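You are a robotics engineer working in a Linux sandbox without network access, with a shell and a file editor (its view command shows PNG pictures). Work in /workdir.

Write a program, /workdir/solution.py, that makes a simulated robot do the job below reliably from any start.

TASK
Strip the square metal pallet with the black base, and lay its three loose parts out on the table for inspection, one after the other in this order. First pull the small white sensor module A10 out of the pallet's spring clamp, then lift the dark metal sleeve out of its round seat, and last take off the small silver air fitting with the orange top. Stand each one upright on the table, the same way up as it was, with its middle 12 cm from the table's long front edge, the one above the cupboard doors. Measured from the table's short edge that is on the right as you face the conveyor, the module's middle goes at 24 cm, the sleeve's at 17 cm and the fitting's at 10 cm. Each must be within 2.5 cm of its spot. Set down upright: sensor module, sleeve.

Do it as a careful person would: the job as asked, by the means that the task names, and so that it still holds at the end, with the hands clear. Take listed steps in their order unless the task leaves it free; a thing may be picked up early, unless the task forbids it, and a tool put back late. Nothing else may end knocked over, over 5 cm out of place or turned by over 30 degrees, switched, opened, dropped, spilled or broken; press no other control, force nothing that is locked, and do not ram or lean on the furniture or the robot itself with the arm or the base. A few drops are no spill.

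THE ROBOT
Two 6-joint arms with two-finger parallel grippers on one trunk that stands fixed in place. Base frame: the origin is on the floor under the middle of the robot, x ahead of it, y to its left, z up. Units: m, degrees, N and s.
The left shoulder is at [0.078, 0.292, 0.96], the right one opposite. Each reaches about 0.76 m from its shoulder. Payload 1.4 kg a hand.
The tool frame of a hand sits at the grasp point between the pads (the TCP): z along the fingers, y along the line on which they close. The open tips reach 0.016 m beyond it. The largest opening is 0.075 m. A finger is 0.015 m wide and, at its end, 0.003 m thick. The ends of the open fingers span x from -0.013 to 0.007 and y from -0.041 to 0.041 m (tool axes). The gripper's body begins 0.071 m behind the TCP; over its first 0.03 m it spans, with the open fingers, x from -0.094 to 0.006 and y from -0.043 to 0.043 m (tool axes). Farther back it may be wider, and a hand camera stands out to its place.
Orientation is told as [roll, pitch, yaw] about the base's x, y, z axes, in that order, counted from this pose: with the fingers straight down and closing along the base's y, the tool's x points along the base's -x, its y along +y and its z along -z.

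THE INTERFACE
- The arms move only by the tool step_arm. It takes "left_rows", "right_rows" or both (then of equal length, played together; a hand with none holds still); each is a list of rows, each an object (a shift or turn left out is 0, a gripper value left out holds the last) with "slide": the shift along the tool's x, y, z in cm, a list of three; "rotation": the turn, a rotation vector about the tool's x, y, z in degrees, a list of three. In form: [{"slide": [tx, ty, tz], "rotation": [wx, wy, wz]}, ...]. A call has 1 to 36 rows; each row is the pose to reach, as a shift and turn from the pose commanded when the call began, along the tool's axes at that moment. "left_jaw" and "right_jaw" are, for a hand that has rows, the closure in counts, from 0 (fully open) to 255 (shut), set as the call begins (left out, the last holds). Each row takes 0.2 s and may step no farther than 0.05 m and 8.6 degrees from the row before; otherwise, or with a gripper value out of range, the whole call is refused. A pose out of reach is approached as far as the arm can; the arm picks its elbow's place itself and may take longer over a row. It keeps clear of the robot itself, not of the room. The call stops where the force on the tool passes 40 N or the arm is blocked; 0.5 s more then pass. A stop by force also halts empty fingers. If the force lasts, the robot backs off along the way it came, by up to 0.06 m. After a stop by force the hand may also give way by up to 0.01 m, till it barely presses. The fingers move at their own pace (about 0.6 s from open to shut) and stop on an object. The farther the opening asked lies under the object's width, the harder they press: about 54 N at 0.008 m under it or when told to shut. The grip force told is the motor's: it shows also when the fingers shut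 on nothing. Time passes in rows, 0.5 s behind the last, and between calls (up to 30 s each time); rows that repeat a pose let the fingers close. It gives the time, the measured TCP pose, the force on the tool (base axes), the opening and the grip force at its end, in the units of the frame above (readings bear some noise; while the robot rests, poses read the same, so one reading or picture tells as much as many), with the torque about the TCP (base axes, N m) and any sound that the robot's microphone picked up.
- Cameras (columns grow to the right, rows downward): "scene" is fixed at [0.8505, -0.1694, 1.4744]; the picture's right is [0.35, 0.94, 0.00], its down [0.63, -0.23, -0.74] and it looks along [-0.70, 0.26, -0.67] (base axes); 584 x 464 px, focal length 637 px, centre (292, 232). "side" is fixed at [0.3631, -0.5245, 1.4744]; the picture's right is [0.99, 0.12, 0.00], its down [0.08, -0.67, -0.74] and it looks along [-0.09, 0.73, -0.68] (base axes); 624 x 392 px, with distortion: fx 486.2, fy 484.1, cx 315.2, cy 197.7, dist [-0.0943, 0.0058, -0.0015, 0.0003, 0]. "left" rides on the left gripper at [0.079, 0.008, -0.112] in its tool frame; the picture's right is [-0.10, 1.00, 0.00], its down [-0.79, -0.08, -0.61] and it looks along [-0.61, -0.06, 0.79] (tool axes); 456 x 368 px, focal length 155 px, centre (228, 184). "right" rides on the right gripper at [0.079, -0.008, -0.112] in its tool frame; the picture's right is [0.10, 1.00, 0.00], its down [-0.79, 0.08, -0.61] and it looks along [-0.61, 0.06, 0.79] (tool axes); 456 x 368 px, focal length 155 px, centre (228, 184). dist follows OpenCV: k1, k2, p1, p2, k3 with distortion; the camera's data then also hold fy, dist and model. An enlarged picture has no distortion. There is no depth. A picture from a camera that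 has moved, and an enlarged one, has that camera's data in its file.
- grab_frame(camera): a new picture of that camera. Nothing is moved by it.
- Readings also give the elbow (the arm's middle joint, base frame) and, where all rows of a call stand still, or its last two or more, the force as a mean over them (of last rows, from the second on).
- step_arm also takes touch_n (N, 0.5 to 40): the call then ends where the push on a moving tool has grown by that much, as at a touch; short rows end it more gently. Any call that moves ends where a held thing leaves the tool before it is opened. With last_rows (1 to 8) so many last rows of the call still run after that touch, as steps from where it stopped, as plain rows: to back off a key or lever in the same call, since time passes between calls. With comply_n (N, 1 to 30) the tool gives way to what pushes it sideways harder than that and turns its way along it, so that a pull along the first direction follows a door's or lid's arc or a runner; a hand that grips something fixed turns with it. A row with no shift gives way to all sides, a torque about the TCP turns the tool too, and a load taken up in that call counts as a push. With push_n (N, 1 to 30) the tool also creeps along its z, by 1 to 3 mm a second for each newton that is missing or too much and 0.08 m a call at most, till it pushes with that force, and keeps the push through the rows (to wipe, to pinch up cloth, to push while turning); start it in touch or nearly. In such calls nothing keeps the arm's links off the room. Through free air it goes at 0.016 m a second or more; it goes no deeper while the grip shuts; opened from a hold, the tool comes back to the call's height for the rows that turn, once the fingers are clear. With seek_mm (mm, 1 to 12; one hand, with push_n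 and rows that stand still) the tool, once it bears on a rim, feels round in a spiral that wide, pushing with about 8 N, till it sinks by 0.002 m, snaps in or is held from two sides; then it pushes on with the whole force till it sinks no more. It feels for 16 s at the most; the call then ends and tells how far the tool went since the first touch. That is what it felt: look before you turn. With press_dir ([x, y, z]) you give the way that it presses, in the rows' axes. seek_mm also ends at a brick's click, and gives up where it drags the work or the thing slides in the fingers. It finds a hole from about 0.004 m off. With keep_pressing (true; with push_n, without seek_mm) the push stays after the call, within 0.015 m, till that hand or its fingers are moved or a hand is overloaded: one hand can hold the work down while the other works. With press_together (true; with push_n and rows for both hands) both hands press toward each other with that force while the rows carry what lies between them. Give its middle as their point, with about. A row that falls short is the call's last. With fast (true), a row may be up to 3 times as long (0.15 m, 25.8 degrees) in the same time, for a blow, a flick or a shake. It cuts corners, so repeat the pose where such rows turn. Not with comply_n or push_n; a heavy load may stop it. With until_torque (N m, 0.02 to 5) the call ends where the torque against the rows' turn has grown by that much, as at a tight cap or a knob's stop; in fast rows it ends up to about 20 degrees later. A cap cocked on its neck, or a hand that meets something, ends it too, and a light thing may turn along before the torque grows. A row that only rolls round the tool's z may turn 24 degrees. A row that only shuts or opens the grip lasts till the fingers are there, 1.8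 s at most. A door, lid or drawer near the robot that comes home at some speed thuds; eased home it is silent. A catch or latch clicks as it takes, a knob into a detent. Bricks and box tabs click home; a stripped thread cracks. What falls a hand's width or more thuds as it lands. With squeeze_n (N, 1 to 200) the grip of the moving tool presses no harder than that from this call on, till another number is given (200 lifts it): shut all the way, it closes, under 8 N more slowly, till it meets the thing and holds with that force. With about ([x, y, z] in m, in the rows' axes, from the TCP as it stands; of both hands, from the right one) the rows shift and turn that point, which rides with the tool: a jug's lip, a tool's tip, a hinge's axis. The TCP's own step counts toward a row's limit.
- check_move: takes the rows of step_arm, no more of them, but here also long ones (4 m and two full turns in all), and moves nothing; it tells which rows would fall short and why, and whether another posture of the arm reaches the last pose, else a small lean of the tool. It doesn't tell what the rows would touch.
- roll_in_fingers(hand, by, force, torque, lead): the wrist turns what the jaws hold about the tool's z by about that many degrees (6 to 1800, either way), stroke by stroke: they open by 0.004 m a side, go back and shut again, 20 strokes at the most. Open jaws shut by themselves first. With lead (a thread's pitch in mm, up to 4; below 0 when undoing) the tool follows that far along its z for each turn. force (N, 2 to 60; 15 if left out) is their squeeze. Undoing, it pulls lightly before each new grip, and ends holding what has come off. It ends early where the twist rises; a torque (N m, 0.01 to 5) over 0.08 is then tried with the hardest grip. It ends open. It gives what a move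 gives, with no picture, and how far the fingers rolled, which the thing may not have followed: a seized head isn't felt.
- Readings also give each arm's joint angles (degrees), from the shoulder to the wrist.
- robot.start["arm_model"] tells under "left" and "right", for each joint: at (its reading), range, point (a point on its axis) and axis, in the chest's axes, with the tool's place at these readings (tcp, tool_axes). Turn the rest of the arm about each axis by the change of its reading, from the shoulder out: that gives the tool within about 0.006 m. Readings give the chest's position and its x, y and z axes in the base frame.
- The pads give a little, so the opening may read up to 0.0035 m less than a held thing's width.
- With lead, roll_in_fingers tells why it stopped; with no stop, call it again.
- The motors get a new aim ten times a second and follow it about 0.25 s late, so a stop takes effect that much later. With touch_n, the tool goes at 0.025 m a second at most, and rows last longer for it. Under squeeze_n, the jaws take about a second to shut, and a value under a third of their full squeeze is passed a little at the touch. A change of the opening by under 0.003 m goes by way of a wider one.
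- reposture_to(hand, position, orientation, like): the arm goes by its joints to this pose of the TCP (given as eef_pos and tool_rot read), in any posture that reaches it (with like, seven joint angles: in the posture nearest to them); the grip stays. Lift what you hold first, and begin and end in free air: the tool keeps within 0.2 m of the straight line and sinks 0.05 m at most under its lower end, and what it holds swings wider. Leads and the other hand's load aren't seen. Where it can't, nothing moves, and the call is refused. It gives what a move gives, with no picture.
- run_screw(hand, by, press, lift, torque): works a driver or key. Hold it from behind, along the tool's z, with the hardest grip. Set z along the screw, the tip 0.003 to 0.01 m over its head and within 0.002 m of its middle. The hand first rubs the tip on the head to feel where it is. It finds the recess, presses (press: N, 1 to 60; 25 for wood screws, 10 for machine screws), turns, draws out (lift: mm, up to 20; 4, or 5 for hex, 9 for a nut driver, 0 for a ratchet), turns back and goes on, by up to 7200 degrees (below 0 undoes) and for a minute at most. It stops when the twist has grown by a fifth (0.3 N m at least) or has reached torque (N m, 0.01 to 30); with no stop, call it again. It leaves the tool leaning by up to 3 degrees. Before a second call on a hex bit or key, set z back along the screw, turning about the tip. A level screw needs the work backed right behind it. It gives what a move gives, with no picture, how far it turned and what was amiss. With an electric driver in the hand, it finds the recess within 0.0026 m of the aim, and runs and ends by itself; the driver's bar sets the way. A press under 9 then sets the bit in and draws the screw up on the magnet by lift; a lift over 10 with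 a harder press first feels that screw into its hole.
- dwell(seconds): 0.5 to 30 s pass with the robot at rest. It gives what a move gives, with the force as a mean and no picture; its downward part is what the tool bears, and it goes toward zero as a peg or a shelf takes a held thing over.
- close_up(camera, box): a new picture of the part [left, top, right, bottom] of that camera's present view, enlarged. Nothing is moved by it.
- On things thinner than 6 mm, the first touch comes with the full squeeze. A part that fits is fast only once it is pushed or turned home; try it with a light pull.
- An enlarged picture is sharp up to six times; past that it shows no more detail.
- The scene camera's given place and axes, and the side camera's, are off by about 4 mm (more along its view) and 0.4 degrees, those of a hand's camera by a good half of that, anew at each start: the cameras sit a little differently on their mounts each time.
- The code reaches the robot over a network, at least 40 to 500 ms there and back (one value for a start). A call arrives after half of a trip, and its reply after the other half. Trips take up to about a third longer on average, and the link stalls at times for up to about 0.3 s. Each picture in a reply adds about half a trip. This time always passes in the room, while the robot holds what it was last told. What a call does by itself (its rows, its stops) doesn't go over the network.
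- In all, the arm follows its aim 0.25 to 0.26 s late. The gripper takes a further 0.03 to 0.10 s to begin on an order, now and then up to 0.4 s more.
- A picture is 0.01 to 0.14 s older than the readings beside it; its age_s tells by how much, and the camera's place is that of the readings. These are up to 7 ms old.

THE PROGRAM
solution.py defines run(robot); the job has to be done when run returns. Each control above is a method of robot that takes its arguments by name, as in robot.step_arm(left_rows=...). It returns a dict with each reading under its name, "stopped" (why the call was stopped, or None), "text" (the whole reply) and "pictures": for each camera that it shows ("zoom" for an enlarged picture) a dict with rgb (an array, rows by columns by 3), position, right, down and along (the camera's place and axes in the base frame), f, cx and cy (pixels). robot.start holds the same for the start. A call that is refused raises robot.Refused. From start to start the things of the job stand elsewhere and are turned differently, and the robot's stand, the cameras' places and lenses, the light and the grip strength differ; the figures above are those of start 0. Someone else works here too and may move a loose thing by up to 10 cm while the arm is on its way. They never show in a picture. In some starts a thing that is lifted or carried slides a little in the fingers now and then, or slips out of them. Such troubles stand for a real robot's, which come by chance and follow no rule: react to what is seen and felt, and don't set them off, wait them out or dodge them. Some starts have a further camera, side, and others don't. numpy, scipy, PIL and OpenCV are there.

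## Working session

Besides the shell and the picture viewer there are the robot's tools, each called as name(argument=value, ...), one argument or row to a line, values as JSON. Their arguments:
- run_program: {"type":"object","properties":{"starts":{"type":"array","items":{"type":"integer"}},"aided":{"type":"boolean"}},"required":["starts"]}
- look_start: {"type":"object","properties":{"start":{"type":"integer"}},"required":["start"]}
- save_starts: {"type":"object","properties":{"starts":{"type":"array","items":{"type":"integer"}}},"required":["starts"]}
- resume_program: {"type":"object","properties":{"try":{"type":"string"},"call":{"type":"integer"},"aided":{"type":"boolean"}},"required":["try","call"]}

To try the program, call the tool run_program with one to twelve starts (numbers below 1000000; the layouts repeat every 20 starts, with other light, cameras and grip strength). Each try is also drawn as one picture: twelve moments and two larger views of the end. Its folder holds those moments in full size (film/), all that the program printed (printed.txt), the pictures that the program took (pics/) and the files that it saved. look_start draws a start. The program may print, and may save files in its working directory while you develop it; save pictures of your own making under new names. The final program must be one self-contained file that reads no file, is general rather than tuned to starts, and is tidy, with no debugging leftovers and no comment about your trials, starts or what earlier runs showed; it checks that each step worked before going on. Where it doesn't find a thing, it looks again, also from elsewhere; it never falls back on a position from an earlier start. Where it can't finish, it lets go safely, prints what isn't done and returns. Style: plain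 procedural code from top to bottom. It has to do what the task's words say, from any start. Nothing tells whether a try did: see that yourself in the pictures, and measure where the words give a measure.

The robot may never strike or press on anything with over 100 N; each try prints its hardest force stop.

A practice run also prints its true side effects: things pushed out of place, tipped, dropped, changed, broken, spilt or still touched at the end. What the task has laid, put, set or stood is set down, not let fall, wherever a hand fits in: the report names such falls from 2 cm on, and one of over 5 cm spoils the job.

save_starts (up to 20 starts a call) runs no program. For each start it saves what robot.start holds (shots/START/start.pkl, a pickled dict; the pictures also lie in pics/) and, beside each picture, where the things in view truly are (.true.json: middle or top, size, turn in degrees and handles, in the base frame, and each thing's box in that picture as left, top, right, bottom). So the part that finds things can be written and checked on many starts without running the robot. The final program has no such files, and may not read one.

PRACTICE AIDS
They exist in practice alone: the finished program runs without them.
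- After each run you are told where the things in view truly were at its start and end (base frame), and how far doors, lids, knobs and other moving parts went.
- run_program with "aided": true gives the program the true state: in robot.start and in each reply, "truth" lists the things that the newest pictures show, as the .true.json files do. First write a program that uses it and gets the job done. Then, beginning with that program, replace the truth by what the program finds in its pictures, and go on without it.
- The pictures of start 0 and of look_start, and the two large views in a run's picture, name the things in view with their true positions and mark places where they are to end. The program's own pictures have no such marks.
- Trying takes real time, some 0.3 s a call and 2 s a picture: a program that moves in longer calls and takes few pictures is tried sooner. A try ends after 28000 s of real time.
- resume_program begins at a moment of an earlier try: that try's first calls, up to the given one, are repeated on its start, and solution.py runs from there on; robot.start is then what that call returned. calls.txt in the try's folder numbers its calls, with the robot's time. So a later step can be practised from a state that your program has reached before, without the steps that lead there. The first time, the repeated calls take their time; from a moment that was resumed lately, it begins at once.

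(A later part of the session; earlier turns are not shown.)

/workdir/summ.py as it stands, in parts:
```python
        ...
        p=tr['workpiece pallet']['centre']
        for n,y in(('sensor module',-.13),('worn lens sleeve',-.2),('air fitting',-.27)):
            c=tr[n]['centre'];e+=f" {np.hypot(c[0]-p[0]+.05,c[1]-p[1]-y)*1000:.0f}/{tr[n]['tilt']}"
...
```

```bash
cd /workdir && python summ.py 014; for s in 0 2 5; do echo $s; grep "^STAGE\|^==\|^see\|^blocked" runs/014_start$s/log.txt | cut -c1-70 | sed 's/sensor module/M/; s/air fitting/F/; s/sleeve/S/; s/tilt//; s/  */ /g' | tr '\n' ';'; echo; done
```

```text
0 n 9  9/0 7/0 3/0 sight 0.48 see 0.29 [0.03, 0.05, 0.1, 0.04, 0.1, 0.08, 0.02, 0.13, 0.11, 0.07, 0.12, 0.0, 0.05, 0.13, 0.07, 0.06, 0.05] held 0.40:1mm/0d 0.29:2mm/6d 0.47:1mm/1d 0.52:1mm/4d 0.43:2mm/1d 0.44:2mm/1d touch [3.4, -7.6, -0.7, 2.5, 3.1, 2.9] blocked All three parts stand on their spots.
2 n 8  2/0 6/0 6/0 sight 0.48 see 0.3 [0.02, 0.08, 0.01, 0.05] held 0.39:2mm/2d 0.33:1mm/2d 0.50:3mm/1d 0.49:2mm/1d 0.41:2mm/0d 0.40:2mm/0d touch [0.9, 4.0, 1.9, 4.0, 2.3, 7.1] All three parts stand on their spots.
5 n 8  2/0 7/0 3/0 sight 0.43 see 0.28 [0.03, 0.05, 0.01, 0.05, 0.05] held 0.35:1mm/1d 0.34:1mm/1d 0.48:0mm/2d 0.48:3mm/2d 0.40:2mm/0d 0.39:1mm/0d touch [4.1, 2.5, -0.4, 5.4, -2.4, 4.7] All three parts stand on their spots.
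0
see M 0.37 err [0.2 0.1 0.7] 0/0;see M 0.42 err [-0.4 -0.1 0.6] 0/0;see M 0.35 err [-1.2 -0.3 0.5] 0/0;STAGE 0 M (-0.13, 0.03, 0);== M 0;see M 0.03 err [ 93.6 -26.3 58.7] 0/0;see M 0.05 err [223.1 4.4 46.7] 0/0;see M 0.10 err [241.5 55.5 -0.5] 0/0;see M 0.04 err [121.2 -36.5 58.7] 0/0;see M 0.10 err [ 0.6 -5.2 -0.5] 0/0;see M 0.08 err [-2.7 -2.1 -0.5] 0/0;see M 0.02 err [102. -26.9 58.7] 0/0;see M 0.37 err [ 0.1 0.5 -0.5] 0/0;see M 0.30 err [-7.2 2.9 -0.5] 0/0;see M 0.30 err [-4.3 2.6 -0.4] 0/0;blocked;== M 1;see M 0.13 err [ 0.8 1. -0.5] 0/0;see M 0.11 err [ 0.8 -5.5 -0.5] 0/0;see M 0.07 err [-2.6 -2.1 -0.5] 0/0;see M 0.12 err [ 0.5 -5.6 -0.5] 0/0;see M 0.00 ;see M 0.05 err [222.8 4.3 46.7] 0/0;see M 0.13 err [253.2 42.5 -0.5] 0/0;see M 0.43 err [ 0.2 0.4 -0.5] 0/0;see M 0.30 err [-8.8 1.7 -0.5] 0/0;see M 0.31 err [-4.7 1.8 -0.5] 0/0;== M 2;see M 0.29 err [ 0.7 0.6 -0.6] 0/0;see S 0.46 err [ 0.3 -0.2 0.7] 0/0;see S 0.39 err [ 0.5 -0.3 0.8] 0/0;see S 0.41 err [ 0.3 -0.1 0.9] 0/0;STAGE 0 S (0.045, 0.02, 0.0472);== S 0;see S 0.07 err [-5.3 -0.6 0.7] 0/0;see S 0.40 err [ 0.7 -0.3 0.7] 0/0;see F 0.06 err [-36.4 -40.6 0.7] 0/0;see F 0.42 err [ 0.4 -0.9 0.9] 0/0;see S 0.42 err [-0.1 0.4 0.8] 0/0;see S 0.46 err [-0.6 -0.1 0.9] 0/0;== S 1;see S 0.46 err [1.2 0.4 0.5] 0/0;see F 0.47 err [-0.2 -0.4 1. ] 0/0;see F 0.47 err [-0.8 0.4 1. ] 0/0;see F 0.38 err [-1.7 1.4 1. ] 0/0;STAGE 0 F (0.003, -0.02, 0.0472);== F 0;see F 0.05 err [57.7 77. 1. ] 0/0;see F 0.41 err [-0.3 0.5 0.9] 0/0;see F 0.51 err [-0.4 1. 1. ] 0/0;see F 0.47 err [-1.1 1.3 1. ] 0/0;== F 1;see F 0.43 err [0.3 0.9 0.5] 0/0;== M 0;see M 0.31 err [ 0.8 0.4 -0.7] 0/0;== S 0;see S 0.46 err [0.9 0.5 0.6] 0/0;
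2
see M 0.30 err [-0.2 0. 0.8] 0/0;see M 0.47 err [-0.6 0.1 0.8] 0/0;see M 0.42 err [-1.4 0.4 0.8] 0/0;STAGE 1 M (0.04, -0.015, 0.0472);== M 0;see M 0.02 err [-76.8 26.8 11.9] 0/0;see M 0.42 err [-0.7 0. -0.2] 0/0;see S 0.45 err [ 0.8 -0.1 0.7] 0/0;see F 0.08 err [-32. -37.9 0.7] 0/0;see F 0.44 err [-0.3 -0.4 0.9] 0/0;see M 0.36 err [-0.5 -0. -0.2] 0/0;see M 0.39 err [-0.5 -0.2 -0. ] 0/0;== M 1;see M 0.30 err [-0.2 1. -0.5] 0/0;see S 0.44 err [ 0.8 -0.1 0.7] 0/0;see S 0.39 err [ 0.9 -0.6 0.8] 0/0;see S 0.34 err [ 1. -0.9 1. ] 0/0;STAGE 1 S (0.06, -0.05, 0.0472);== S 0;see S 0.01 err [-46.7 61.3 0.7] 0/0;see S 0.41 err [ 1. -0.2 0.8] 0/0;see F 0.45 err [-0.2 -0.4 1. ] 0/0;see S 0.42 err [ 0.9 -0. 0.8] 0/0;see S 0.40 err [1.2 0.1 1. ] 0/0;== S 1;see S 0.43 err [0.7 0.4 0.5] 0/0;see F 0.46 err [-0.3 -0.4 1. ] 0/0;see F 0.48 err [-0.9 0.4 1.1] 0/0;see F 0.36 err [-2.1 -1.4 1.1] 0/0;STAGE 1 F (0.05, 0.125, 0);== F 0;see F 0.05 err [ 12.1 -61.4 48. ] 0/0;see F 0.42 err [-0.4 -1. 0.6] 0/0;see F 0.39 err [-0.5 1.5 0.7] 0/0;see F 0.33 err [ 0.4 -0.7 0.9] 0/0;== F 1;see F 0.45 err [-0.1 1.8 0.5] 0/0;== M 0;see M 0.32 err [-0.1 0.8 -0.6] 0/0;== S 0;see S 0.45 err [0.7 0.3 0.6] 0/0;
5
see M 0.35 err [-0.2 0.1 0.8] 0/0;see M 0.43 err [-0.4 0.1 0.8] 0/0;see M 0.37 err [-0.5 1.2 0.9] 0/0;STAGE 2 M (-0.0, -0.16, 0);== M 0;see M 0.03 err [-35.1 167.1 58.8] 0/0;see M 0.05 err [ 92.8 197.9 46.7] 0/0;see M 0.28 err [ 0.2 0.2 -0.5] 0/0;see M 0.46 err [ 1. 1.2 -0.6] 0/0;see M 0.43 err [ 0.5 1.1 -0.5] 0/0;== M 1;see M 0.29 err [ 0.6 0.5 -0.5] 0/0;see S 0.43 err [ 1.2 -0.5 0.7] 0/0;see S 0.38 err [ 0.5 -0.7 0.7] 0/0;see S 0.36 err [-0.5 -2.3 0.9] 0/0;STAGE 2 S (0.03, 0.125, 0);== S 0;see S 0.01 err [ -18.2 -116.9 47.7] 0/0;see S 0.45 err [ 0.2 -0.7 0.6] 0/0;see S 0.47 err [-3.1 -2.9 1.6] 0/0;see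 S 0.44 err [-2.9 -3.7 1.6] 0/0;== S 1;see S 0.42 err [2.1 1. 0.5] 0/0;see F 0.05 err [-40. 48. 0.7] 0/0;see F 0.41 err [-0.3 0.7 0.8] 0/0;see F 0.47 err [-0.8 1.2 1. ] 0/0;see F 0.41 err [-0.7 1.7 1.1] 0/0;STAGE 2 F (0.025, 0.07, 0.0472);== F 0;see F 0.05 err [ 35.1 -93.9 0.8] 0/0;see F 0.39 err [-0.5 -0.7 0.8] 0/0;see F 0.44 err [-0.8 -0.9 0.9] 0/0;see F 0.45 err [-1.8 -2.6 1.1] 0/0;== F 1;see F 0.41 err [0.2 1.4 0.5] 0/0;== M 0;see M 0.29 err [ 0.6 0.6 -0.5] 0/0;== S 0;see S 0.44 err [1.1 1.2 0.6] 0/0;
```

```bash
cd /workdir; ls; ls src; wc -l src/*.py; cat build.py
```

```text
an1.py
ba.py
ba0.pkl
ba1.pkl
ba2.py
build.py
env.py
ex1.py
ex2.py
fing.py
fing2.py
fit17.pkl
fit21.pkl
handviews.pkl
kin.py
lib.py
lib0.py
m1.py
m2.py
m3.py
m4.py
m5.py
m6.py
m7.py
m8.py
m9.py
m_left.png
m_right.png
m_scene.png
m_side.png
mont.py
o1.txt
o2.txt
partviews.pkl
pics
rect.py
runs
sc.py
shots
solution.py
spec.pkl
src
src_bak1
start0
summ.py
t1.py
t10.py
t11.py
t12.py
t13.py
t14.py
t15.py
t16.py
t17.py
t18.py
t19.py
t2.py
t20.py
t21.py
t22.py
t23.py
t3.py
t4.py
t5.py
t6.py
t7.py
t8.py
t9.py
tab.py
trk.py
v1.png
v2.png
views.pkl
x_look.py
x_move.py
a_geom.py
b_models.py
c_vision.py
d_arm.py
dbg.py
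e_find.py
f_parts.py
g_job.py
v1.py
v2.py
v3.py
   93 src/a_geom.py
   54 src/b_models.py
  201 src/c_vision.py
  188 src/d_arm.py
   49 src/dbg.py
   64 src/e_find.py
   79 src/f_parts.py
  373 src/g_job.py
   59 src/v1.py
   71 src/v2.py
   96 src/v3.py
 1327 total
import sys,glob,re
s=''.join(open(f).read() for f in sorted(glob.glob('/workdir/src/[a-u]_*.py')))
if len(sys.argv)>1 and sys.argv[1]=='final':
    s=''.join(l for l in s.splitlines(True) if not l.rstrip().endswith('# dev'))
else:
    s+=open('/workdir/src/dbg.py').read()
    for f in sys.argv[1:]: s+='\n'+open(f).read()
compile(s,'solution.py','exec');open('/workdir/solution.py','w').write(s);print(len(s.splitlines()),'lines')
```

```bash
cd /workdir; python build.py final; wc solution.py; sed -n 1,420p solution.py
```

```text
1037 lines
 1037  6107 48395 solution.py
from types import SimpleNamespace

import cv2
import numpy as np
from scipy.spatial.transform import Rotation

# ---------------------------------------------------------------- poses (4 x 4 matrices, m)

TOOL_DOWN = np.diag([-1.0, 1.0, -1.0])
UP = np.array([0.0, 0.0, 1.0])
inv = np.linalg.inv
norm = np.linalg.norm


def pose(position, axes=np.eye(3)):
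    result = np.eye(4)
    result[:3, :3], result[:3, 3] = axes, position
    return result


def turn(vector):
    return Rotation.from_rotvec(vector).as_matrix()


def turn_vector(axes):
    return Rotation.from_matrix(axes).as_rotvec()


def about_z(degrees):
    return turn(UP * np.radians(degrees))


def tool_axes(roll, pitch, yaw):
    return Rotation.from_euler("xyz", [roll, pitch, yaw], degrees=True).as_matrix() @ TOOL_DOWN


def carry(frame, points):
    return np.asarray(points) @ frame[:3, :3].T + frame[:3, 3]


def shifted(frame, shift):
    return pose(frame[:3, 3] + shift, frame[:3, :3])


def apart(frame, other):
    return norm(frame[:3, 3] - other[:3, 3])


def heading(vector):
    return np.degrees(np.arctan2(vector[1], vector[0]))


def wrapped(degrees, period=360.0):
    return (degrees + period / 2) % period - period / 2


def difference(target, frame):
    """Shift and turn from frame to target, in base axes."""
    return np.r_[target[:3, 3] - frame[:3, 3], turn_vector(target[:3, :3] @ frame[:3, :3].T)]


def nudged(frame, change):
    return pose(frame[:3, 3] + change[:3], turn(change[3:]) @ frame[:3, :3])


def box_corners(frame, radius, height):
    return carry(frame, [(x, y, z) for x in (-radius, radius) for y in (-radius, radius) for z in (0, height)])


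# ---------------------------------------------------------------- shapes (given in mm)

def prism(corners, bottom, top, colour=None, edges="all"):
    """An upright convex prism; edges says which of its edges show well: all, top or none."""
    corners = np.array(corners, float) / 1000
    along = np.roll(corners, -1, 0) - corners
    outward = np.c_[along[:, 1], -along[:, 0], np.zeros(len(along))] / norm(along, axis=1)[:, None]
    return SimpleNamespace(corners=corners, bottom=bottom / 1000, top=top / 1000, colour=colour, edges=edges,
                           normals=np.vstack([outward, UP, -UP]),
                           offsets=np.r_[(outward[:, :2] * corners).sum(1), top / 1000, -bottom / 1000])


def block(x0, x1, y0, y1, bottom, top, colour=None, edges="all"):
    return prism([(x0, y0), (x1, y0), (x1, y1), (x0, y1)], bottom, top, colour, edges)


def post(x, y, radius, bottom, top, colour=None, edges="all", sides=20):
    angles = np.arange(sides) * 2 * np.pi / sides
    return prism(np.c_[x + radius * np.cos(angles), y + radius * np.sin(angles)], bottom, top, colour, edges)


def ring(x, y, radius, height):
    """A circle that is seen on a top face."""
    return post(x, y, radius, height - 0.01, height, edges="top")


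# Each thing's frame has its origin under its middle and z up. The pallet's x runs from the clamp to the sleeve.
WORKSPACE = np.array([0.45, 0.0, 0.8])
PLATE_WIDTH = 0.156
PLATE_HEIGHT = 0.0472
NEST_HEIGHT = 0.0593
NEST = np.array([-0.030, -0.004, NEST_HEIGHT])
SEAT = np.array([0.021, 0.0118, PLATE_HEIGHT])
PALLET = [
    block(-80, 80, -80, 80, 0, 44, edges="top"),
    block(-75.2, 77, -78, 78, 44, 47.2, edges="top"),
    block(-79, -75.6, -78, 78, 40, 47, edges="top"),
    block(-53.8, -16.2, -64.8, -43.4, 47, 69.7, edges="top"),
    block(-53.6, -50.5, -43.4, 38, 47, 69.8, edges="top"),
    block(-18.4, -11.3, -43.1, 38, 47, 68.9, edges="top"),
    block(-54, -20.2, 38, 75.8, 47, 63, edges="top"),
    block(-16.1, -5, 51.9, 73.8, 47, 66.4, edges="top"),
    block(0.4, 11.6, 51.9, 73.8, 47, 66.4, edges="top"),
    block(-16, 31.7, -52.9, -43.9, 50, 54.6, edges="top"),
    block(-42, -18.4, -39, 38, 47, 59, edges="none"),
    post(21, 11.8, 11.4, 47, 51.6, edges="top"),
    ring(-36, -54.9, 3.9, 70), ring(-36, 53.9, 4.9, 63.1),
    ring(12.7, -60.2, 5.4, 47.4), ring(32.3, -59.3, 2.2, 47.4), ring(59.7, 57.9, 5.2, 47.4),
]
MODULE = [
    block(-11, 11, -17, 17, 0, 1.6),
    block(-10, 10.2, -16.2, 16.3, 1.6, 12.1, "white"),
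    post(0, -3.4, 7.6, 12.1, 14),
    post(0, -3.4, 7.9, 14, 16.2),
    post(0, -3.4, 5, 16.2, 27, "dark"),
    ring(0, -3.4, 4.1, 27.1),
    block(-8.8, -0.4, 5.6, 15.3, 12.1, 12.5, "green", "top"),
]
SLEEVE = [
    post(0, 0, 7.35, 9.8, 14.3, "brown"),
    post(0, 0, 7.05, 14.3, 23, "dark"),
    ring(0, 0, 6.15, 23.2),
    post(0, 0, 7.35, 0, 9.8, "dark"),
]
FITTING = [
    post(0, 0, 4.9, 0, 7),
    post(0, 0, 7.2, 7, 17.3, sides=6),
    post(0, 0, 5.8, 19.3, 21.4, "orange"),
    ring(0, 0, 2.9, 21.5),
]
# Logarithms of red over green and of green over blue, their tolerance, and whether it is lighter or darker than its ground.
COLOURS = {"white": (0.01, 0.07, 0.17, 1), "dark": (0.0, 0.1, 0.17, -1), "brown": (0.21, 0.17, 0.1, 0),
           "green": (-0.35, 0.45, 0.3, 0), "orange": (0.65, 0.6, 0.3, 0)}
HAND_GREY = np.array([77, 76, 72])
# The outline of a finger as its hand's camera sees it: tool x, distance outward from the pad, tool z.
FINGER = np.array([(-36.2, 1.1, -19.3), (-6.9, -0.1, 14.3), (6.3, 0.3, 16.4), (5.6, 2.6, 13.7),
                   (5.6, 7.3, -11.9), (6.0, 17.4, -36.9)]) / 1000
FINGER_ROOT = np.array([(-65, 0, -60), (-65, 30, -71), (6, 35, -71), (6, 0, -71)]) / 1000


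# ---------------------------------------------------------------- fitting shapes to pictures

def camera_pose(picture):
    left, _, right = np.linalg.svd(np.stack([picture["right"], picture["down"], picture["along"]], 1))
    return pose(picture["position"], left @ right)


def make_view(picture, camera=None, gains=1.0):
    """A picture with its colour gradients and the pose of its camera."""
    smooth = cv2.GaussianBlur(np.log(picture["rgb"] * gains + 20).astype(np.float32), (0, 0), 0.9)
    return SimpleNamespace(rgb=picture["rgb"], smooth=smooth, f=picture["f"],
                           centre=np.array([picture["cx"], picture["cy"]]) - 0.5,
                           size=np.array(picture["rgb"].shape[1::-1]),
                           gx=cv2.Sobel(smooth, cv2.CV_32F, 1, 0) / 8, gy=cv2.Sobel(smooth, cv2.CV_32F, 0, 1) / 8,
                           free=np.ones(picture["rgb"].shape[:2], np.float32),
                           camera=camera_pose(picture) if camera is None else camera)


def pixels(view, points):
    """Pixels of points given in the camera's frame."""
    return points[..., :2] / np.maximum(points[..., 2:], 0.005) * view.f + view.centre


def sample(image, places):
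    if not places.size:
        return np.zeros(places.shape[:-1] + image.shape[2:])
    places = np.clip(places, -9, 9999).astype(np.float32)
    return cv2.remap(image, places[..., 0], places[..., 1], cv2.INTER_LINEAR)


def along_lines(starts, ends, spacing):
    """Points spread evenly over line segments, and the direction at each."""
    lengths = norm(ends - starts, axis=1)
    counts = np.maximum(1, np.round(lengths / spacing)).astype(int)
    line = np.repeat(np.arange(len(counts)), counts)
    share = np.concatenate([(np.arange(n) + 0.5) / n for n in counts])
    spans = (ends - starts)[line]
    return starts[line] + share[:, None] * spans, spans / lengths[line, None]


def rim(solid, height):
    return np.c_[solid.corners, np.full(len(solid.corners), height)]


def hidden(solids, points, eye):
    """Which points lie behind one of the solids, seen from eye."""
    result = np.zeros(len(points), bool)
    for solid in solids:
        depth = points @ solid.normals.T - solid.offsets + 0.0002
        rate = (eye - points) @ solid.normals.T
        crossing = -depth / np.where(np.abs(rate) < 1e-9, 1e-9, rate)
        enter = np.where(rate < -1e-9, crossing, 0).max(1)
        leave = np.where(rate >= -1e-9, crossing, 1).min(1)
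        result |= leave > enter
    return result


def outline(solids, eye, spacing):
    """Points and directions on the edges of a shape that show from eye."""
    starts, ends = [], []
    for solid in solids:
        top, bottom = rim(solid, solid.top), rim(solid, solid.bottom)
        if solid.edges != "none":
            starts.append(top)
            ends.append(np.roll(top, -1, 0))
        if solid.edges == "all":
            facing = (solid.normals @ eye > solid.offsets)[:-2]
            upright = (facing != np.roll(facing, 1)) | (len(top) <= 6)
            starts += [bottom, bottom[upright]]
            ends += [np.roll(bottom, -1, 0), top[upright]]
    points, directions = along_lines(np.vstack(starts), np.vstack(ends), spacing)
    shown = ~hidden(solids, points, eye)
    return points[shown], directions[shown]


def project_edges(view, placed, points, directions):
    """For edge points of a thing placed in the camera's frame: 3D places, pixels and normals of those in sight."""
    spots = carry(placed, points)
    places = pixels(view, spots)
    tangents = pixels(view, carry(placed, points + 1e-4 * directions)) - places
    tangents /= norm(tangents, axis=1, keepdims=True) + 1e-12
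    seen = (spots[:, 2] > 0.02) & (places > 3).all(1) & (places < view.size - 4).all(1)
    seen &= sample(view.free, places[None])[0] > 0.99
    return spots[seen], places[seen], np.c_[-tangents[seen, 1], tangents[seen, 0]]


def edge_strength(gx, gy, nx, ny):
    """How strongly the colour changes along the normal rather than across it."""
    return np.maximum(norm(gx * nx + gy * ny, axis=-1) - norm(gy * nx - gx * ny, axis=-1), 0)


def nearest_edges(view, places, normals, reach):
    """Offsets along the normals to the likeliest edge within reach, and a weight for each."""
    steps = np.arange(-reach, reach + 0.01, 0.5)
    probes = places[:, None] + steps[None, :, None] * normals[:, None]
    strength = edge_strength(sample(view.gx, probes), sample(view.gy, probes),
                             normals[:, 0, None, None], normals[:, 1, None, None])
    before, here, after = strength[:, :-2], strength[:, 1:-1], strength[:, 2:]
    merit = ((here >= before) & (here > after)) * here / (here + 0.08) * np.exp(-(steps[1:-1] / reach) ** 2)
    peak = np.arange(len(places)), merit.argmax(1)
    before, here, after = before[peak], here[peak], after[peak]
    fraction = np.clip(0.5 * (before - after) / np.minimum(before - 2 * here + after, -1e-9), -0.5, 0.5)
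    return steps[1:-1][peak[1]] + 0.5 * fraction, (merit[peak] > 0) * here / (here + 0.05)


def fit_edges(view, placed, edges, spread, reaches=(8, 6, 4, 3, 3, 2, 2), pivot=(0, 0, 0)):
    """Refines a thing's pose in the camera's frame; returns it and how well the edges agree (0 to 1).

    edges(eye) gives the edge points; spread says how far the pose may plausibly shift (m) and turn about
    pivot (degrees), along the three axes that the thing has at the outset.
    """
    spread = np.r_[spread[:3], np.radians(spread[3:])]
    axes, moved, quality = placed[:3, :3], np.zeros(6), 0.0
    for reach in reaches:
        spots, places, normals = project_edges(view, placed, *edges(inv(placed)[:3, 3]))
        if len(spots) < 15:
            return placed, 0.0
        offsets, weights = nearest_edges(view, places, normals, reach)
        centre = carry(placed, pivot)
        pull = np.c_[normals, -(normals * spots[:, :2]).sum(1) / spots[:, 2]] * view.f / spots[:, 2:]
        slopes = np.c_[pull @ axes, np.cross(spots - centre, pull) @ axes] * spread
        step = np.zeros(6)
        for _ in range(4):
            trust = weights / (1 + ((offsets - slopes @ step) / (0.3 * reach)) ** 2)
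            step = np.linalg.solve(slopes.T @ (slopes * trust[:, None]) + np.eye(6), slopes.T @ (trust * offsets) - moved)
        moved += step
        change = turn(axes @ (step * spread)[3:])
        placed = pose(centre - change @ centre + axes @ (step * spread)[:3], change) @ placed
        quality = float(np.mean(weights * np.exp(-0.5 * ((offsets - slopes @ step) / 0.8) ** 2)))
    return placed, quality


def slide_edges(view, guesses, edges, reach, peaks=1):
    """Slides each guessed pose across the picture, by up to reach pixels, to where its edges fit best; best first."""
    maps, results, half = [], [], int(reach) // 2
    for angle in np.arange(8) * np.pi / 8:
        strength = edge_strength(view.gx, view.gy, np.float32(np.cos(angle)), np.float32(np.sin(angle)))
        maps.append(np.pad(cv2.GaussianBlur(view.free * strength / (strength + 0.05), (0, 0), 2)[::2, ::2], half + 1))
    for placed in guesses:
        spots, places, normals = project_edges(view, placed, *edges(inv(placed)[:3, 3]))
        if len(spots) < 15:
            continue
        bins = np.round(np.arctan2(normals[:, 1], normals[:, 0]) / np.pi * 8).astype(int) % 8
        total = sum(maps[b][y + 1:y + 2 * half + 2, x + 1:x + 2 * half + 2]
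                    for (x, y), b in zip(np.round(places / 2).astype(int), bins))
        rows, columns = np.nonzero(total == cv2.dilate(total, np.ones((3, 3))))
        for index in np.argsort(-total[rows, columns])[:peaks]:
            shift = np.array([columns[index] - half, rows[index] - half, 0]) * 2 / view.f * spots[:, 2].mean()
            results.append((total[rows[index], columns[index]] / len(spots), shifted(placed, shift)))
    return [placed for _, placed in sorted(results, key=lambda result: -result[0])]


def best(fits):
    return max(fits, key=lambda fit: fit[1], default=(None, 0.0))


def pallet_edges(eye):
    return outline(PALLET, eye, 0.0025)


def fit_pallet(view, placed, doubt):
    """Refines the pallet's pose in the camera's frame, where the camera's aim is uncertain by doubt degrees."""
    middle = UP * PLATE_HEIGHT
    centre = carry(placed, middle)
    rolls = np.radians(np.arange(-(doubt // 2), doubt // 2 + 1) * 2)
    guesses = [pose(centre * depth, turn(centre / norm(centre) * roll)) @ placed
               for roll in rolls for depth in np.linspace(-0.012, 0.012, 7) * doubt]
    guesses = slide_edges(view, guesses, pallet_edges, min(view.f * np.radians(doubt) + 16, 100))[:4] + [placed]
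    spread = [0.02, 0.02, 0.02, 3, 3, 3]
    found = best(fit_edges(view, guess, pallet_edges, spread, pivot=middle) for guess in guesses)
    for _ in range(3):
        others = [found[0] @ pose(middle, turn(tilt)) @ pose(-middle) for tilt in 0.04 * np.vstack([np.eye(3), -np.eye(3)])]
        others += [shifted(found[0], centre * depth) for depth in (-0.025, 0.025)]
        other = best(fit_edges(view, guess, pallet_edges, spread, pivot=middle) for guess in others)
        if other[1] < found[1] + 0.01:
            break
        found = other
    return found


def finger_points(points, side, opening):
    return (points + [0, opening / 2, 0]) * [1, side, 1]


def finger_edges(opening):
    lines = [finger_points(FINGER, side, opening) for side in (-1, 1)]
    found = along_lines(np.vstack([line[:-1] for line in lines]), np.vstack([line[1:] for line in lines]), 0.0015)
    return lambda eye: found


def mask_hand(view, mount, opening):
    """Marks the part of a hand camera's picture that the hand itself fills."""
    pieces = [finger_points(points, side, opening) for side in (-1, 1)
              for points in (FINGER[:5], np.vstack([FINGER[[0, 4, 5]], FINGER_ROOT]))]
    pieces.append(np.array([(x, y, z) for x in (-0.094, 0.006) for y in (-0.045, 0.045) for z in (-0.066, -0.12)]))
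    for piece in pieces:
        hull = cv2.convexHull(np.round(pixels(view, carry(inv(mount), piece))).astype(np.int32))
        cv2.fillConvexPoly(view.free, hull, 0)
    view.free = cv2.erode(view.free, np.ones((5, 5)))


# ---------------------------------------------------------------- the arms

JOINTS = [0, 1, 3, 4, 5, 6]
JOINT_MARGIN = 2.0
PLAY = np.radians([0.15, 0.7, 0.45, 0.45, 0.35, 0.2])
WIDEST = 0.075


class Unfinished(Exception):
    """A step could not be done."""


def make_arm(robot, side):
    model = robot.start["arm_model"][side]
    chest = pose(robot.start["chest position"], np.array(robot.start["chest axes"]).T)
    arm = SimpleNamespace(robot=robot, side=side, loaded=False, sightings=[], lag=[-PLAY, PLAY.copy()],
                          points=carry(chest, np.array(model["point"])[JOINTS]),
                          axes=np.array(model["axis"])[JOINTS] @ chest[:3, :3].T,
                          home=np.radians(model["at"])[JOINTS], limits=np.radians(model["range"])[JOINTS],
                          tool=chest @ pose(model["tcp"], np.array(model["tool_axes"]).T))
    arm.axes /= norm(arm.axes, axis=1, keepdims=True)
    take_readings(arm, robot.start)
    arm.command = arm.read
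    arm.mount = inv(arm.read) @ camera_pose(robot.start["pictures"][side])
    arm.stated_mount = arm.mount
    view = make_view(robot.start["pictures"][side])
    mask_hand(view, arm.mount, arm.opening)
    arm.gains = HAND_GREY / np.median(view.rgb[view.free == 0], 0).clip(20)
    return arm


def take_readings(arm, reply):
    arm.read = pose(reply[arm.side + "_eef_pos"], tool_axes(*reply[arm.side + "_tool_rot"]))
    arm.angles = np.radians(reply[arm.side + "_joint angles"])[JOINTS]
    finer = solve(arm, arm.read)
    if finer is not None:
        arm.angles = finer
    arm.opening = reply[arm.side + "_opening"]
    arm.force = np.array(reply[arm.side + "_wrist_force"])


def forward(arm, angles):
    """The tool's pose at these joint angles, and how it changes with each of them."""
    frame, points, axes = np.eye(4), [], []
    for point, axis, angle in zip(arm.points, arm.axes, angles - arm.home):
        points.append(carry(frame, point))
        axes.append(frame[:3, :3] @ axis)
        rotation = turn(axis * angle)
        frame = frame @ pose(point - rotation @ point, rotation)
    tool = frame @ arm.tool
    return tool, np.c_[np.cross(axes, tool[:3, 3] - points), axes].T


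def solve(arm, target):
    """Joint angles for a tool pose, in the arm's present kind of posture; None where there are none."""
    angles = arm.angles.copy()
    for _ in range(40):
        tool, slopes = forward(arm, angles)
        miss = difference(target, tool)
        if norm(miss) < 2e-5:
            return angles
        step = slopes.T @ np.linalg.solve(slopes @ slopes.T + 1e-5 * np.eye(6), miss)
        angles += step * min(1, 0.3 / np.abs(step).max())
        angles[2] = max(angles[2], np.radians(5))
    return None


def joint_errors(arm, angles):
    """How far the joints truly stand from their readings, judged by the sightings made in like postures."""
    if not arm.sightings:
```

```bash
cd /workdir; cat src/d_arm.py | sed -n 60,200p; cat src/e_find.py src/f_parts.py
```

```text
        tool, slopes = forward(arm, angles)
        miss = difference(target, tool)
        if norm(miss) < 2e-5:
            return angles
        step = slopes.T @ np.linalg.solve(slopes @ slopes.T + 1e-5 * np.eye(6), miss)
        angles += step * min(1, 0.3 / np.abs(step).max())
        angles[2] = max(angles[2], np.radians(5))
    return None


def joint_errors(arm, angles):
    """How far the joints truly stand from their readings, judged by the sightings made in like postures."""
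    if not arm.sightings:
        return np.zeros(6)
    postures, errors = np.array(arm.sightings).transpose(1, 0, 2)
    weights = (norm((postures - angles) * [1, 1, 1, 0.5, 0.5, 0.3], axis=1) ** 2 + 0.003) ** -2
    return weights @ errors / weights.sum()


def true_pose(arm, angles=None):
    angles = arm.angles if angles is None else angles
    return forward(arm, angles + joint_errors(arm, angles))[0]


def readings_at(arm, target):
    """The joint readings with which the tool truly is at target, and by how many degrees they stay in range."""
    angles = solve(arm, target)
    if angles is None:
        return arm.angles, -90.0
    angles = angles - joint_errors(arm, angles - joint_errors(arm, angles))
    return angles, np.degrees(min(*(angles - arm.limits[:, 0]), *(arm.limits[:, 1] - angles), angles[2] - np.radians(25)))


def reachable(arm, *targets):
    return all(readings_at(arm, target)[1] > JOINT_MARGIN for target in targets)


def send(arm, poses, jaw=None, **options):
    """Commands the tool through these poses, one a row; returns why it stopped early, or None."""
    if jaw is not None:
        options[arm.side + "_jaw"] = int(np.clip(round(255 * (1 - jaw / WIDEST)), 0, 255))
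    for first in range(0, len(poses), 36):
        steps = [inv(arm.command) @ target for target in poses[first:first + 36]]
        rows = [{"slide": (step[:3, 3] * 100).tolist(), "rotation": np.degrees(turn_vector(step[:3, :3])).tolist()}
                for step in steps]
        reply = arm.robot.step_arm(**{arm.side + "_rows": rows}, **options)
        take_readings(arm, reply)
        arm.command = arm.command @ steps[-1]
        LOG(arm, reply, options)  # dev
        stop = reply["stopped"] or ("out of reach" if "out of reach" in reply["text"] else None)
        if stop:
            arm.command = arm.read
            return stop
    return None


def move(arm, *path, pace=0.025, learn=True, **options):
    """Takes the tool through the true poses of path, leading each joint by the lag that its friction causes."""
    poses, angles, way = [], arm.angles, np.zeros(6)
    for target in path:
        goal, margin = readings_at(arm, target)
        if margin < -3:
            raise Unfinished("a pose is out of the arm's reach")
        span = goal - angles
        change = difference(target, true_pose(arm, angles))
        count = int(np.ceil(max(norm(change[:3]) / pace, np.degrees(norm(change[3:])) / 4, np.degrees(np.abs(span).max()) / 5, 1)))
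        way = np.clip(np.degrees(span) / 0.2, -1, 1)
        lead = (arm.lag[1] * (1 + way) + arm.lag[0] * (1 - way)) / 2
        aims = np.clip(angles + lead + np.outer(np.arange(1, count + 1) / count, span), *(arm.limits + [0.005, -0.005]).T)
        poses += [forward(arm, aim)[0] for aim in aims]
        angles = angles + span
    stop = send(arm, poses + poses[-1:], **options)
    if learn and not stop:
        for lag, moved in zip(arm.lag, (way == -1, way == 1)):
            lag += 0.5 * moved * (np.clip(aims[-1] - arm.angles, -0.03, 0.03) - lag)
    return stop


def settle(arm, target, within=0.001):
    """Works against the joints' friction until the tool is at target."""
    for _ in range(6):
        miss = difference(target, true_pose(arm))
        if (norm(miss[:3]) < within and np.degrees(norm(miss[3:])) < 1) or move(arm, target):
            break
    return norm(difference(target, true_pose(arm))[:3])


def set_jaws(arm, opening, **options):
    return send(arm, [arm.command] * 4, jaw=opening, **options)


def close_up(robot, camera, whole, points, margin=4):
    """An enlarged picture of where these points (in the camera's frame) show in the whole picture."""
    height, width = whole["rgb"].shape[:2]
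    places = points[:, :2] / np.maximum(points[:, 2:], 0.01) * whole["f"] + [whole["cx"], whole["cy"]]
    low, high = places.min(0) - margin, places.max(0) + margin
    size = np.clip(high - low, np.array([width, height]) / 6, [width, height])
    low = np.clip((low + high - size) / 2, 0, [width, height] - size)
    return robot.close_up(camera=camera, box=[int(v) for v in np.r_[low, low + size]])["pictures"]["zoom"]


def hand_view(arm, points, margin=4):
    """An enlarged view of these points from the hand's camera."""
    whole = arm.robot.start["pictures"][arm.side]
    picture = close_up(arm.robot, arm.side, whole, carry(inv(true_pose(arm) @ arm.mount), points), margin)
    angles = solve(arm, camera_pose(picture) @ inv(arm.stated_mount))
    view = make_view(picture, true_pose(arm, angles) @ arm.mount, arm.gains)
    view.angles = angles
    return view


def look_at(arm, frame, radius, height, margin=4):
    """A view from the hand's camera, with the hand masked, of a box that stands on frame."""
    view = hand_view(arm, box_corners(frame, radius, height), margin)
    mask_hand(view, arm.mount, arm.opening)
    return view


def calibrate_mount(arm):
    """Finds where the camera sits on the hand from where it sees the open fingers."""
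    edges = finger_edges(arm.opening)
    view = hand_view(arm, carry(true_pose(arm), edges(None)[0]), margin=12)
    guesses = [shifted(inv(arm.mount), [0, 0, depth]) for depth in np.arange(-0.012, 0.0121, 0.002)]
    spread = [0.004, 0.004, 0.004, 0.2, 0.2, 0.2]
    placed, quality = best(fit_edges(view, guess, edges, spread) for guess in slide_edges(view, guesses, edges, 40)[:3])
    note("mount", quality, mm(difference(inv(placed), arm.mount)))  # dev
    if quality > 0.45:
        arm.mount = inv(placed)
    return quality > 0.45


# ---------------------------------------------------------------- finding the pallet and the table's corner

def plan_edges(view, frame, xs, ys, length):
    """On a grid in frame's xy plane: how clear an edge along y and one along x is, and where the picture shows it."""
    grid = np.stack([*np.meshgrid(xs, ys, indexing="ij"), np.zeros((len(xs), len(ys)))], -1)
    places = pixels(view, carry(inv(view.camera) @ frame, grid))
    colours = cv2.GaussianBlur(sample(view.smooth, places), (0, 0), 0.7)
    shown = cv2.erode((sample(view.free, places) > 0.99).astype(np.float32), np.ones((5, 5)))
    edges = []
    for axis, box in enumerate([(length, 1), (1, length)]):
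        across, along = (norm(cv2.blur(np.gradient(colours, axis=a) * shown[..., None], box), axis=-1) for a in (axis, 1 - axis))
        strength = np.maximum(across - along, 0)
        edges.append(strength / (strength + 0.02))
    return edges[0], edges[1], shown


def square_guesses(view):
    """Poses at which the outline of the pallet's plate might lie, the likeliest first."""
    cell, eye, found = 0.0025, view.camera[:3, 3], []
    steps = np.arange(-0.45, 0.45, cell)
    for yaw in range(0, 90, 3):
        frame = pose(WORKSPACE + UP * PLATE_HEIGHT, about_z(yaw))
        ends, sides, _ = plan_edges(view, frame, steps, steps, 3)
        for size in range(54, 72):
            runs = [np.sqrt(cv2.blur(edges, box).clip(0)) for edges, box in ((ends, (size, 1)), (sides, (1, size)))]
            a, b = size // 2, size // 2 - size
            score = runs[0][:-size, a:b] + runs[0][size:, a:b] + runs[1][a:b, :-size] + runs[1][a:b, size:]
            row, column = np.unravel_index(score.argmax(), score.shape)
            middle = carry(frame, [steps[row] + size * cell / 2, steps[column] + size * cell / 2, 0])
            found.append((score.max(), eye + (middle - eye) * PLATE_WIDTH / (size * cell) - UP * PLATE_HEIGHT, yaw))
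    guesses = []
    for _, place, yaw in sorted(found, key=lambda entry: -entry[0]):
        if len(guesses) < 24 and all(norm(place - guess[:3, 3]) > 0.02 for guess in guesses):
            guesses += [pose(place, about_z(yaw + quarter)) for quarter in (0, 90, 180, 270)]
    return guesses


def search_pallet(view):
    """The pallet's pose in the camera's frame, wherever it shows in the picture, and how well it fits."""
    fits = [fit_edges(view, inv(view.camera) @ guess, pallet_edges, [0.01, 0.01, 0.01, 1, 1, 3], reaches=(4, 3, 2, 2))
            for guess in square_guesses(view)]
    return max(fits, key=lambda fit: fit[1])


def table_edges(eye):
    return along_lines(np.zeros((2, 3)), np.array([[0.2, 0, 0], [0, 0.4, 0]]), 0.003)


def search_corner(view, pallet):
    """The pose of the table's front right corner (x away from the front edge), and how well its edges fit."""
    cell, found = 0.003, []
    xs, ys = np.arange(-0.4, 0.25, cell), np.arange(-0.7, 0.3, cell)
    for yaw in np.arange(-30, 30.1, 1.5):
        frame = pose(pallet[:3, 3], about_z(yaw))
        front, side, _ = plan_edges(view, frame, xs, ys, 5)
        front, side = front.cumsum(1), side.cumsum(0)
        score = (front[:-50, 80:] - front[:-50, :-80]) * (side[50:, :-80] - side[:-50, :-80])
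        score = score[xs[:-50] < -0.06][:, ys[:-80] < -0.06]
        row, column = np.unravel_index(score.argmax(), score.shape)
        found.append((frame @ pose([xs[row], ys[column], 0]), score.max()))
    placed, quality = fit_edges(view, inv(view.camera) @ best(found)[0], table_edges, [0.01, 0.01, 1e-6, 1e-3, 1e-3, 2], (3, 2, 2))
    return view.camera @ placed, quality


# ---------------------------------------------------------------- finding the parts

def ground(pallet, point):
    """The height of the surface on which a part stands at this point."""
    x, y, _ = carry(inv(pallet), point)
    if -0.05 < x < -0.018 and abs(y) < 0.038:
        return pallet[2, 3] + NEST_HEIGHT
    return pallet[2, 3] + (PLATE_HEIGHT if max(abs(x), abs(y)) < 0.08 else 0)


def likeness(colours, name, ground_light):
    """How like the named colour these logarithmic colours are (0 to 1)."""
    red, green, blue = np.moveaxis(colours, -1, 0)
    redness, yellowness, tolerance, lighter = COLOURS[name]
    hue = np.exp(-(np.hypot(red - green - redness, green - blue - yellowness) / tolerance) ** 4)
    return hue * np.clip(lighter * (colours.mean(-1) - ground_light) / 0.2, 0, 1) if lighter else hue


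def colour_match(view, part, placed):
    """How well the picture has the part's colours where they belong (0 to 1)."""
    around = pixels(view, carry(placed, 1.6 * np.vstack([rim(solid, 0) for solid in part.shape])))
    light = np.median(sample(view.smooth, around[None]).mean(-1))
    match = 1.0
    for solid in (solid for solid in part.shape if solid.colour):
        top = rim(solid, solid.top)
        edge = along_lines(top, np.roll(top, -1, 0), 0.002)[0]
        points = np.vstack([0.8 * edge + 0.2 * top.mean(0), edge - UP * (solid.top - solid.bottom) / 2])
        places = pixels(view, carry(placed, points[~hidden(part.shape, points, inv(placed)[:3, 3])]))
        if len(places) > 2:
            match *= min(0.3 + 2 * np.mean(likeness(sample(view.smooth, places[None]), solid.colour, light)), 1)
    return match


def fit_part(view, part, guesses, pallet, reach, doubt=0.0002):
    """The part's pose within reach (m) of one of the guesses, and how sure it is; its height is known within doubt."""
    eye, local = view.camera[:3, 3], inv(pallet) @ guesses[0]

    def edges(source):
        points, directions = outline(part.shape, source, 0.001)
        shown = ~hidden(PALLET, carry(local, points) + 0.0005 * UP, carry(inv(pallet), eye))
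        return points[shown], directions[shown]

    fits, span = [], reach * view.f / norm(guesses[0][:3, 3] - eye)
    starts = [inv(view.camera) @ guess for guess in guesses]
    for placed in slide_edges(view, starts, edges, min(span, 80), 1 + 4 // len(starts))[:6]:
        frame = view.camera @ placed
        frame[:3, 3] = eye + (frame[:3, 3] - eye) * (guesses[0][2, 3] - eye[2]) / (frame[2, 3] - eye[2])
        local = inv(pallet) @ frame
        placed, quality = fit_edges(view, inv(view.camera) @ frame, edges, [0.01, 0.01, doubt, 0.01, 0.01, 10], (4, 3, 3, 2, 2))
        source = inv(placed)[:3, 3]
        shown = len(project_edges(view, placed, *edges(source))[0]) / len(outline(part.shape, source, 0.001)[0])
        fits.append((view.camera @ placed, quality * min(shown / 0.7, 1) * colour_match(view, part, placed)))
    return best(fits)


def turned_guesses(part, frame, mark=(0, 0, 0)):
    """The part in each of its turns about frame's z, with mark (in its own frame) at frame's origin."""
    return [frame @ pose(0, about_z(yaw)) @ pose(-np.array(mark)) for yaw in range(0, part.period, 15)]


def search_part(view, part, pallet, near, radius):
    """The part's likeliest poses within radius of near, going by its most telling colour, and how sure each is."""
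    solid = next(solid for solid in part.shape if solid.colour == part.colour)
    mark = rim(solid, (solid.top + solid.bottom) / 2).mean(0)
    eye = view.camera[:3, 3]
    scale = view.f / norm(near - eye)
    marks = likeness(view.smooth, part.colour, 0) * view.free
    marks = cv2.GaussianBlur(marks, (0, 0), 0.003 * scale) - 2 * cv2.GaussianBlur(marks, (0, 0), 0.015 * scale)
    rows, columns = np.nonzero((marks == cv2.dilate(marks, np.ones((int(0.015 * scale) | 1,) * 2))) & (marks > 0.03))
    fits = []
    for index in np.argsort(-marks[rows, columns]):
        ray = view.camera[:3, :3] @ np.r_[([columns[index], rows[index]] - view.centre) / view.f, 1]
        for level in pallet[2, 3] + np.array([NEST_HEIGHT, PLATE_HEIGHT, 0]):
            point = eye + ray * (level + mark[2] - eye[2]) / min(ray[2], -1e-6)
            if len(fits) < 12 and norm((point - near)[:2]) < radius and abs(ground(pallet, point) - level) < 0.001:
                fits.append(fit_part(view, part, turned_guesses(part, pose(point), mark), pallet, 0.012))
    return sorted(fits, key=lambda fit: -fit[1])
```

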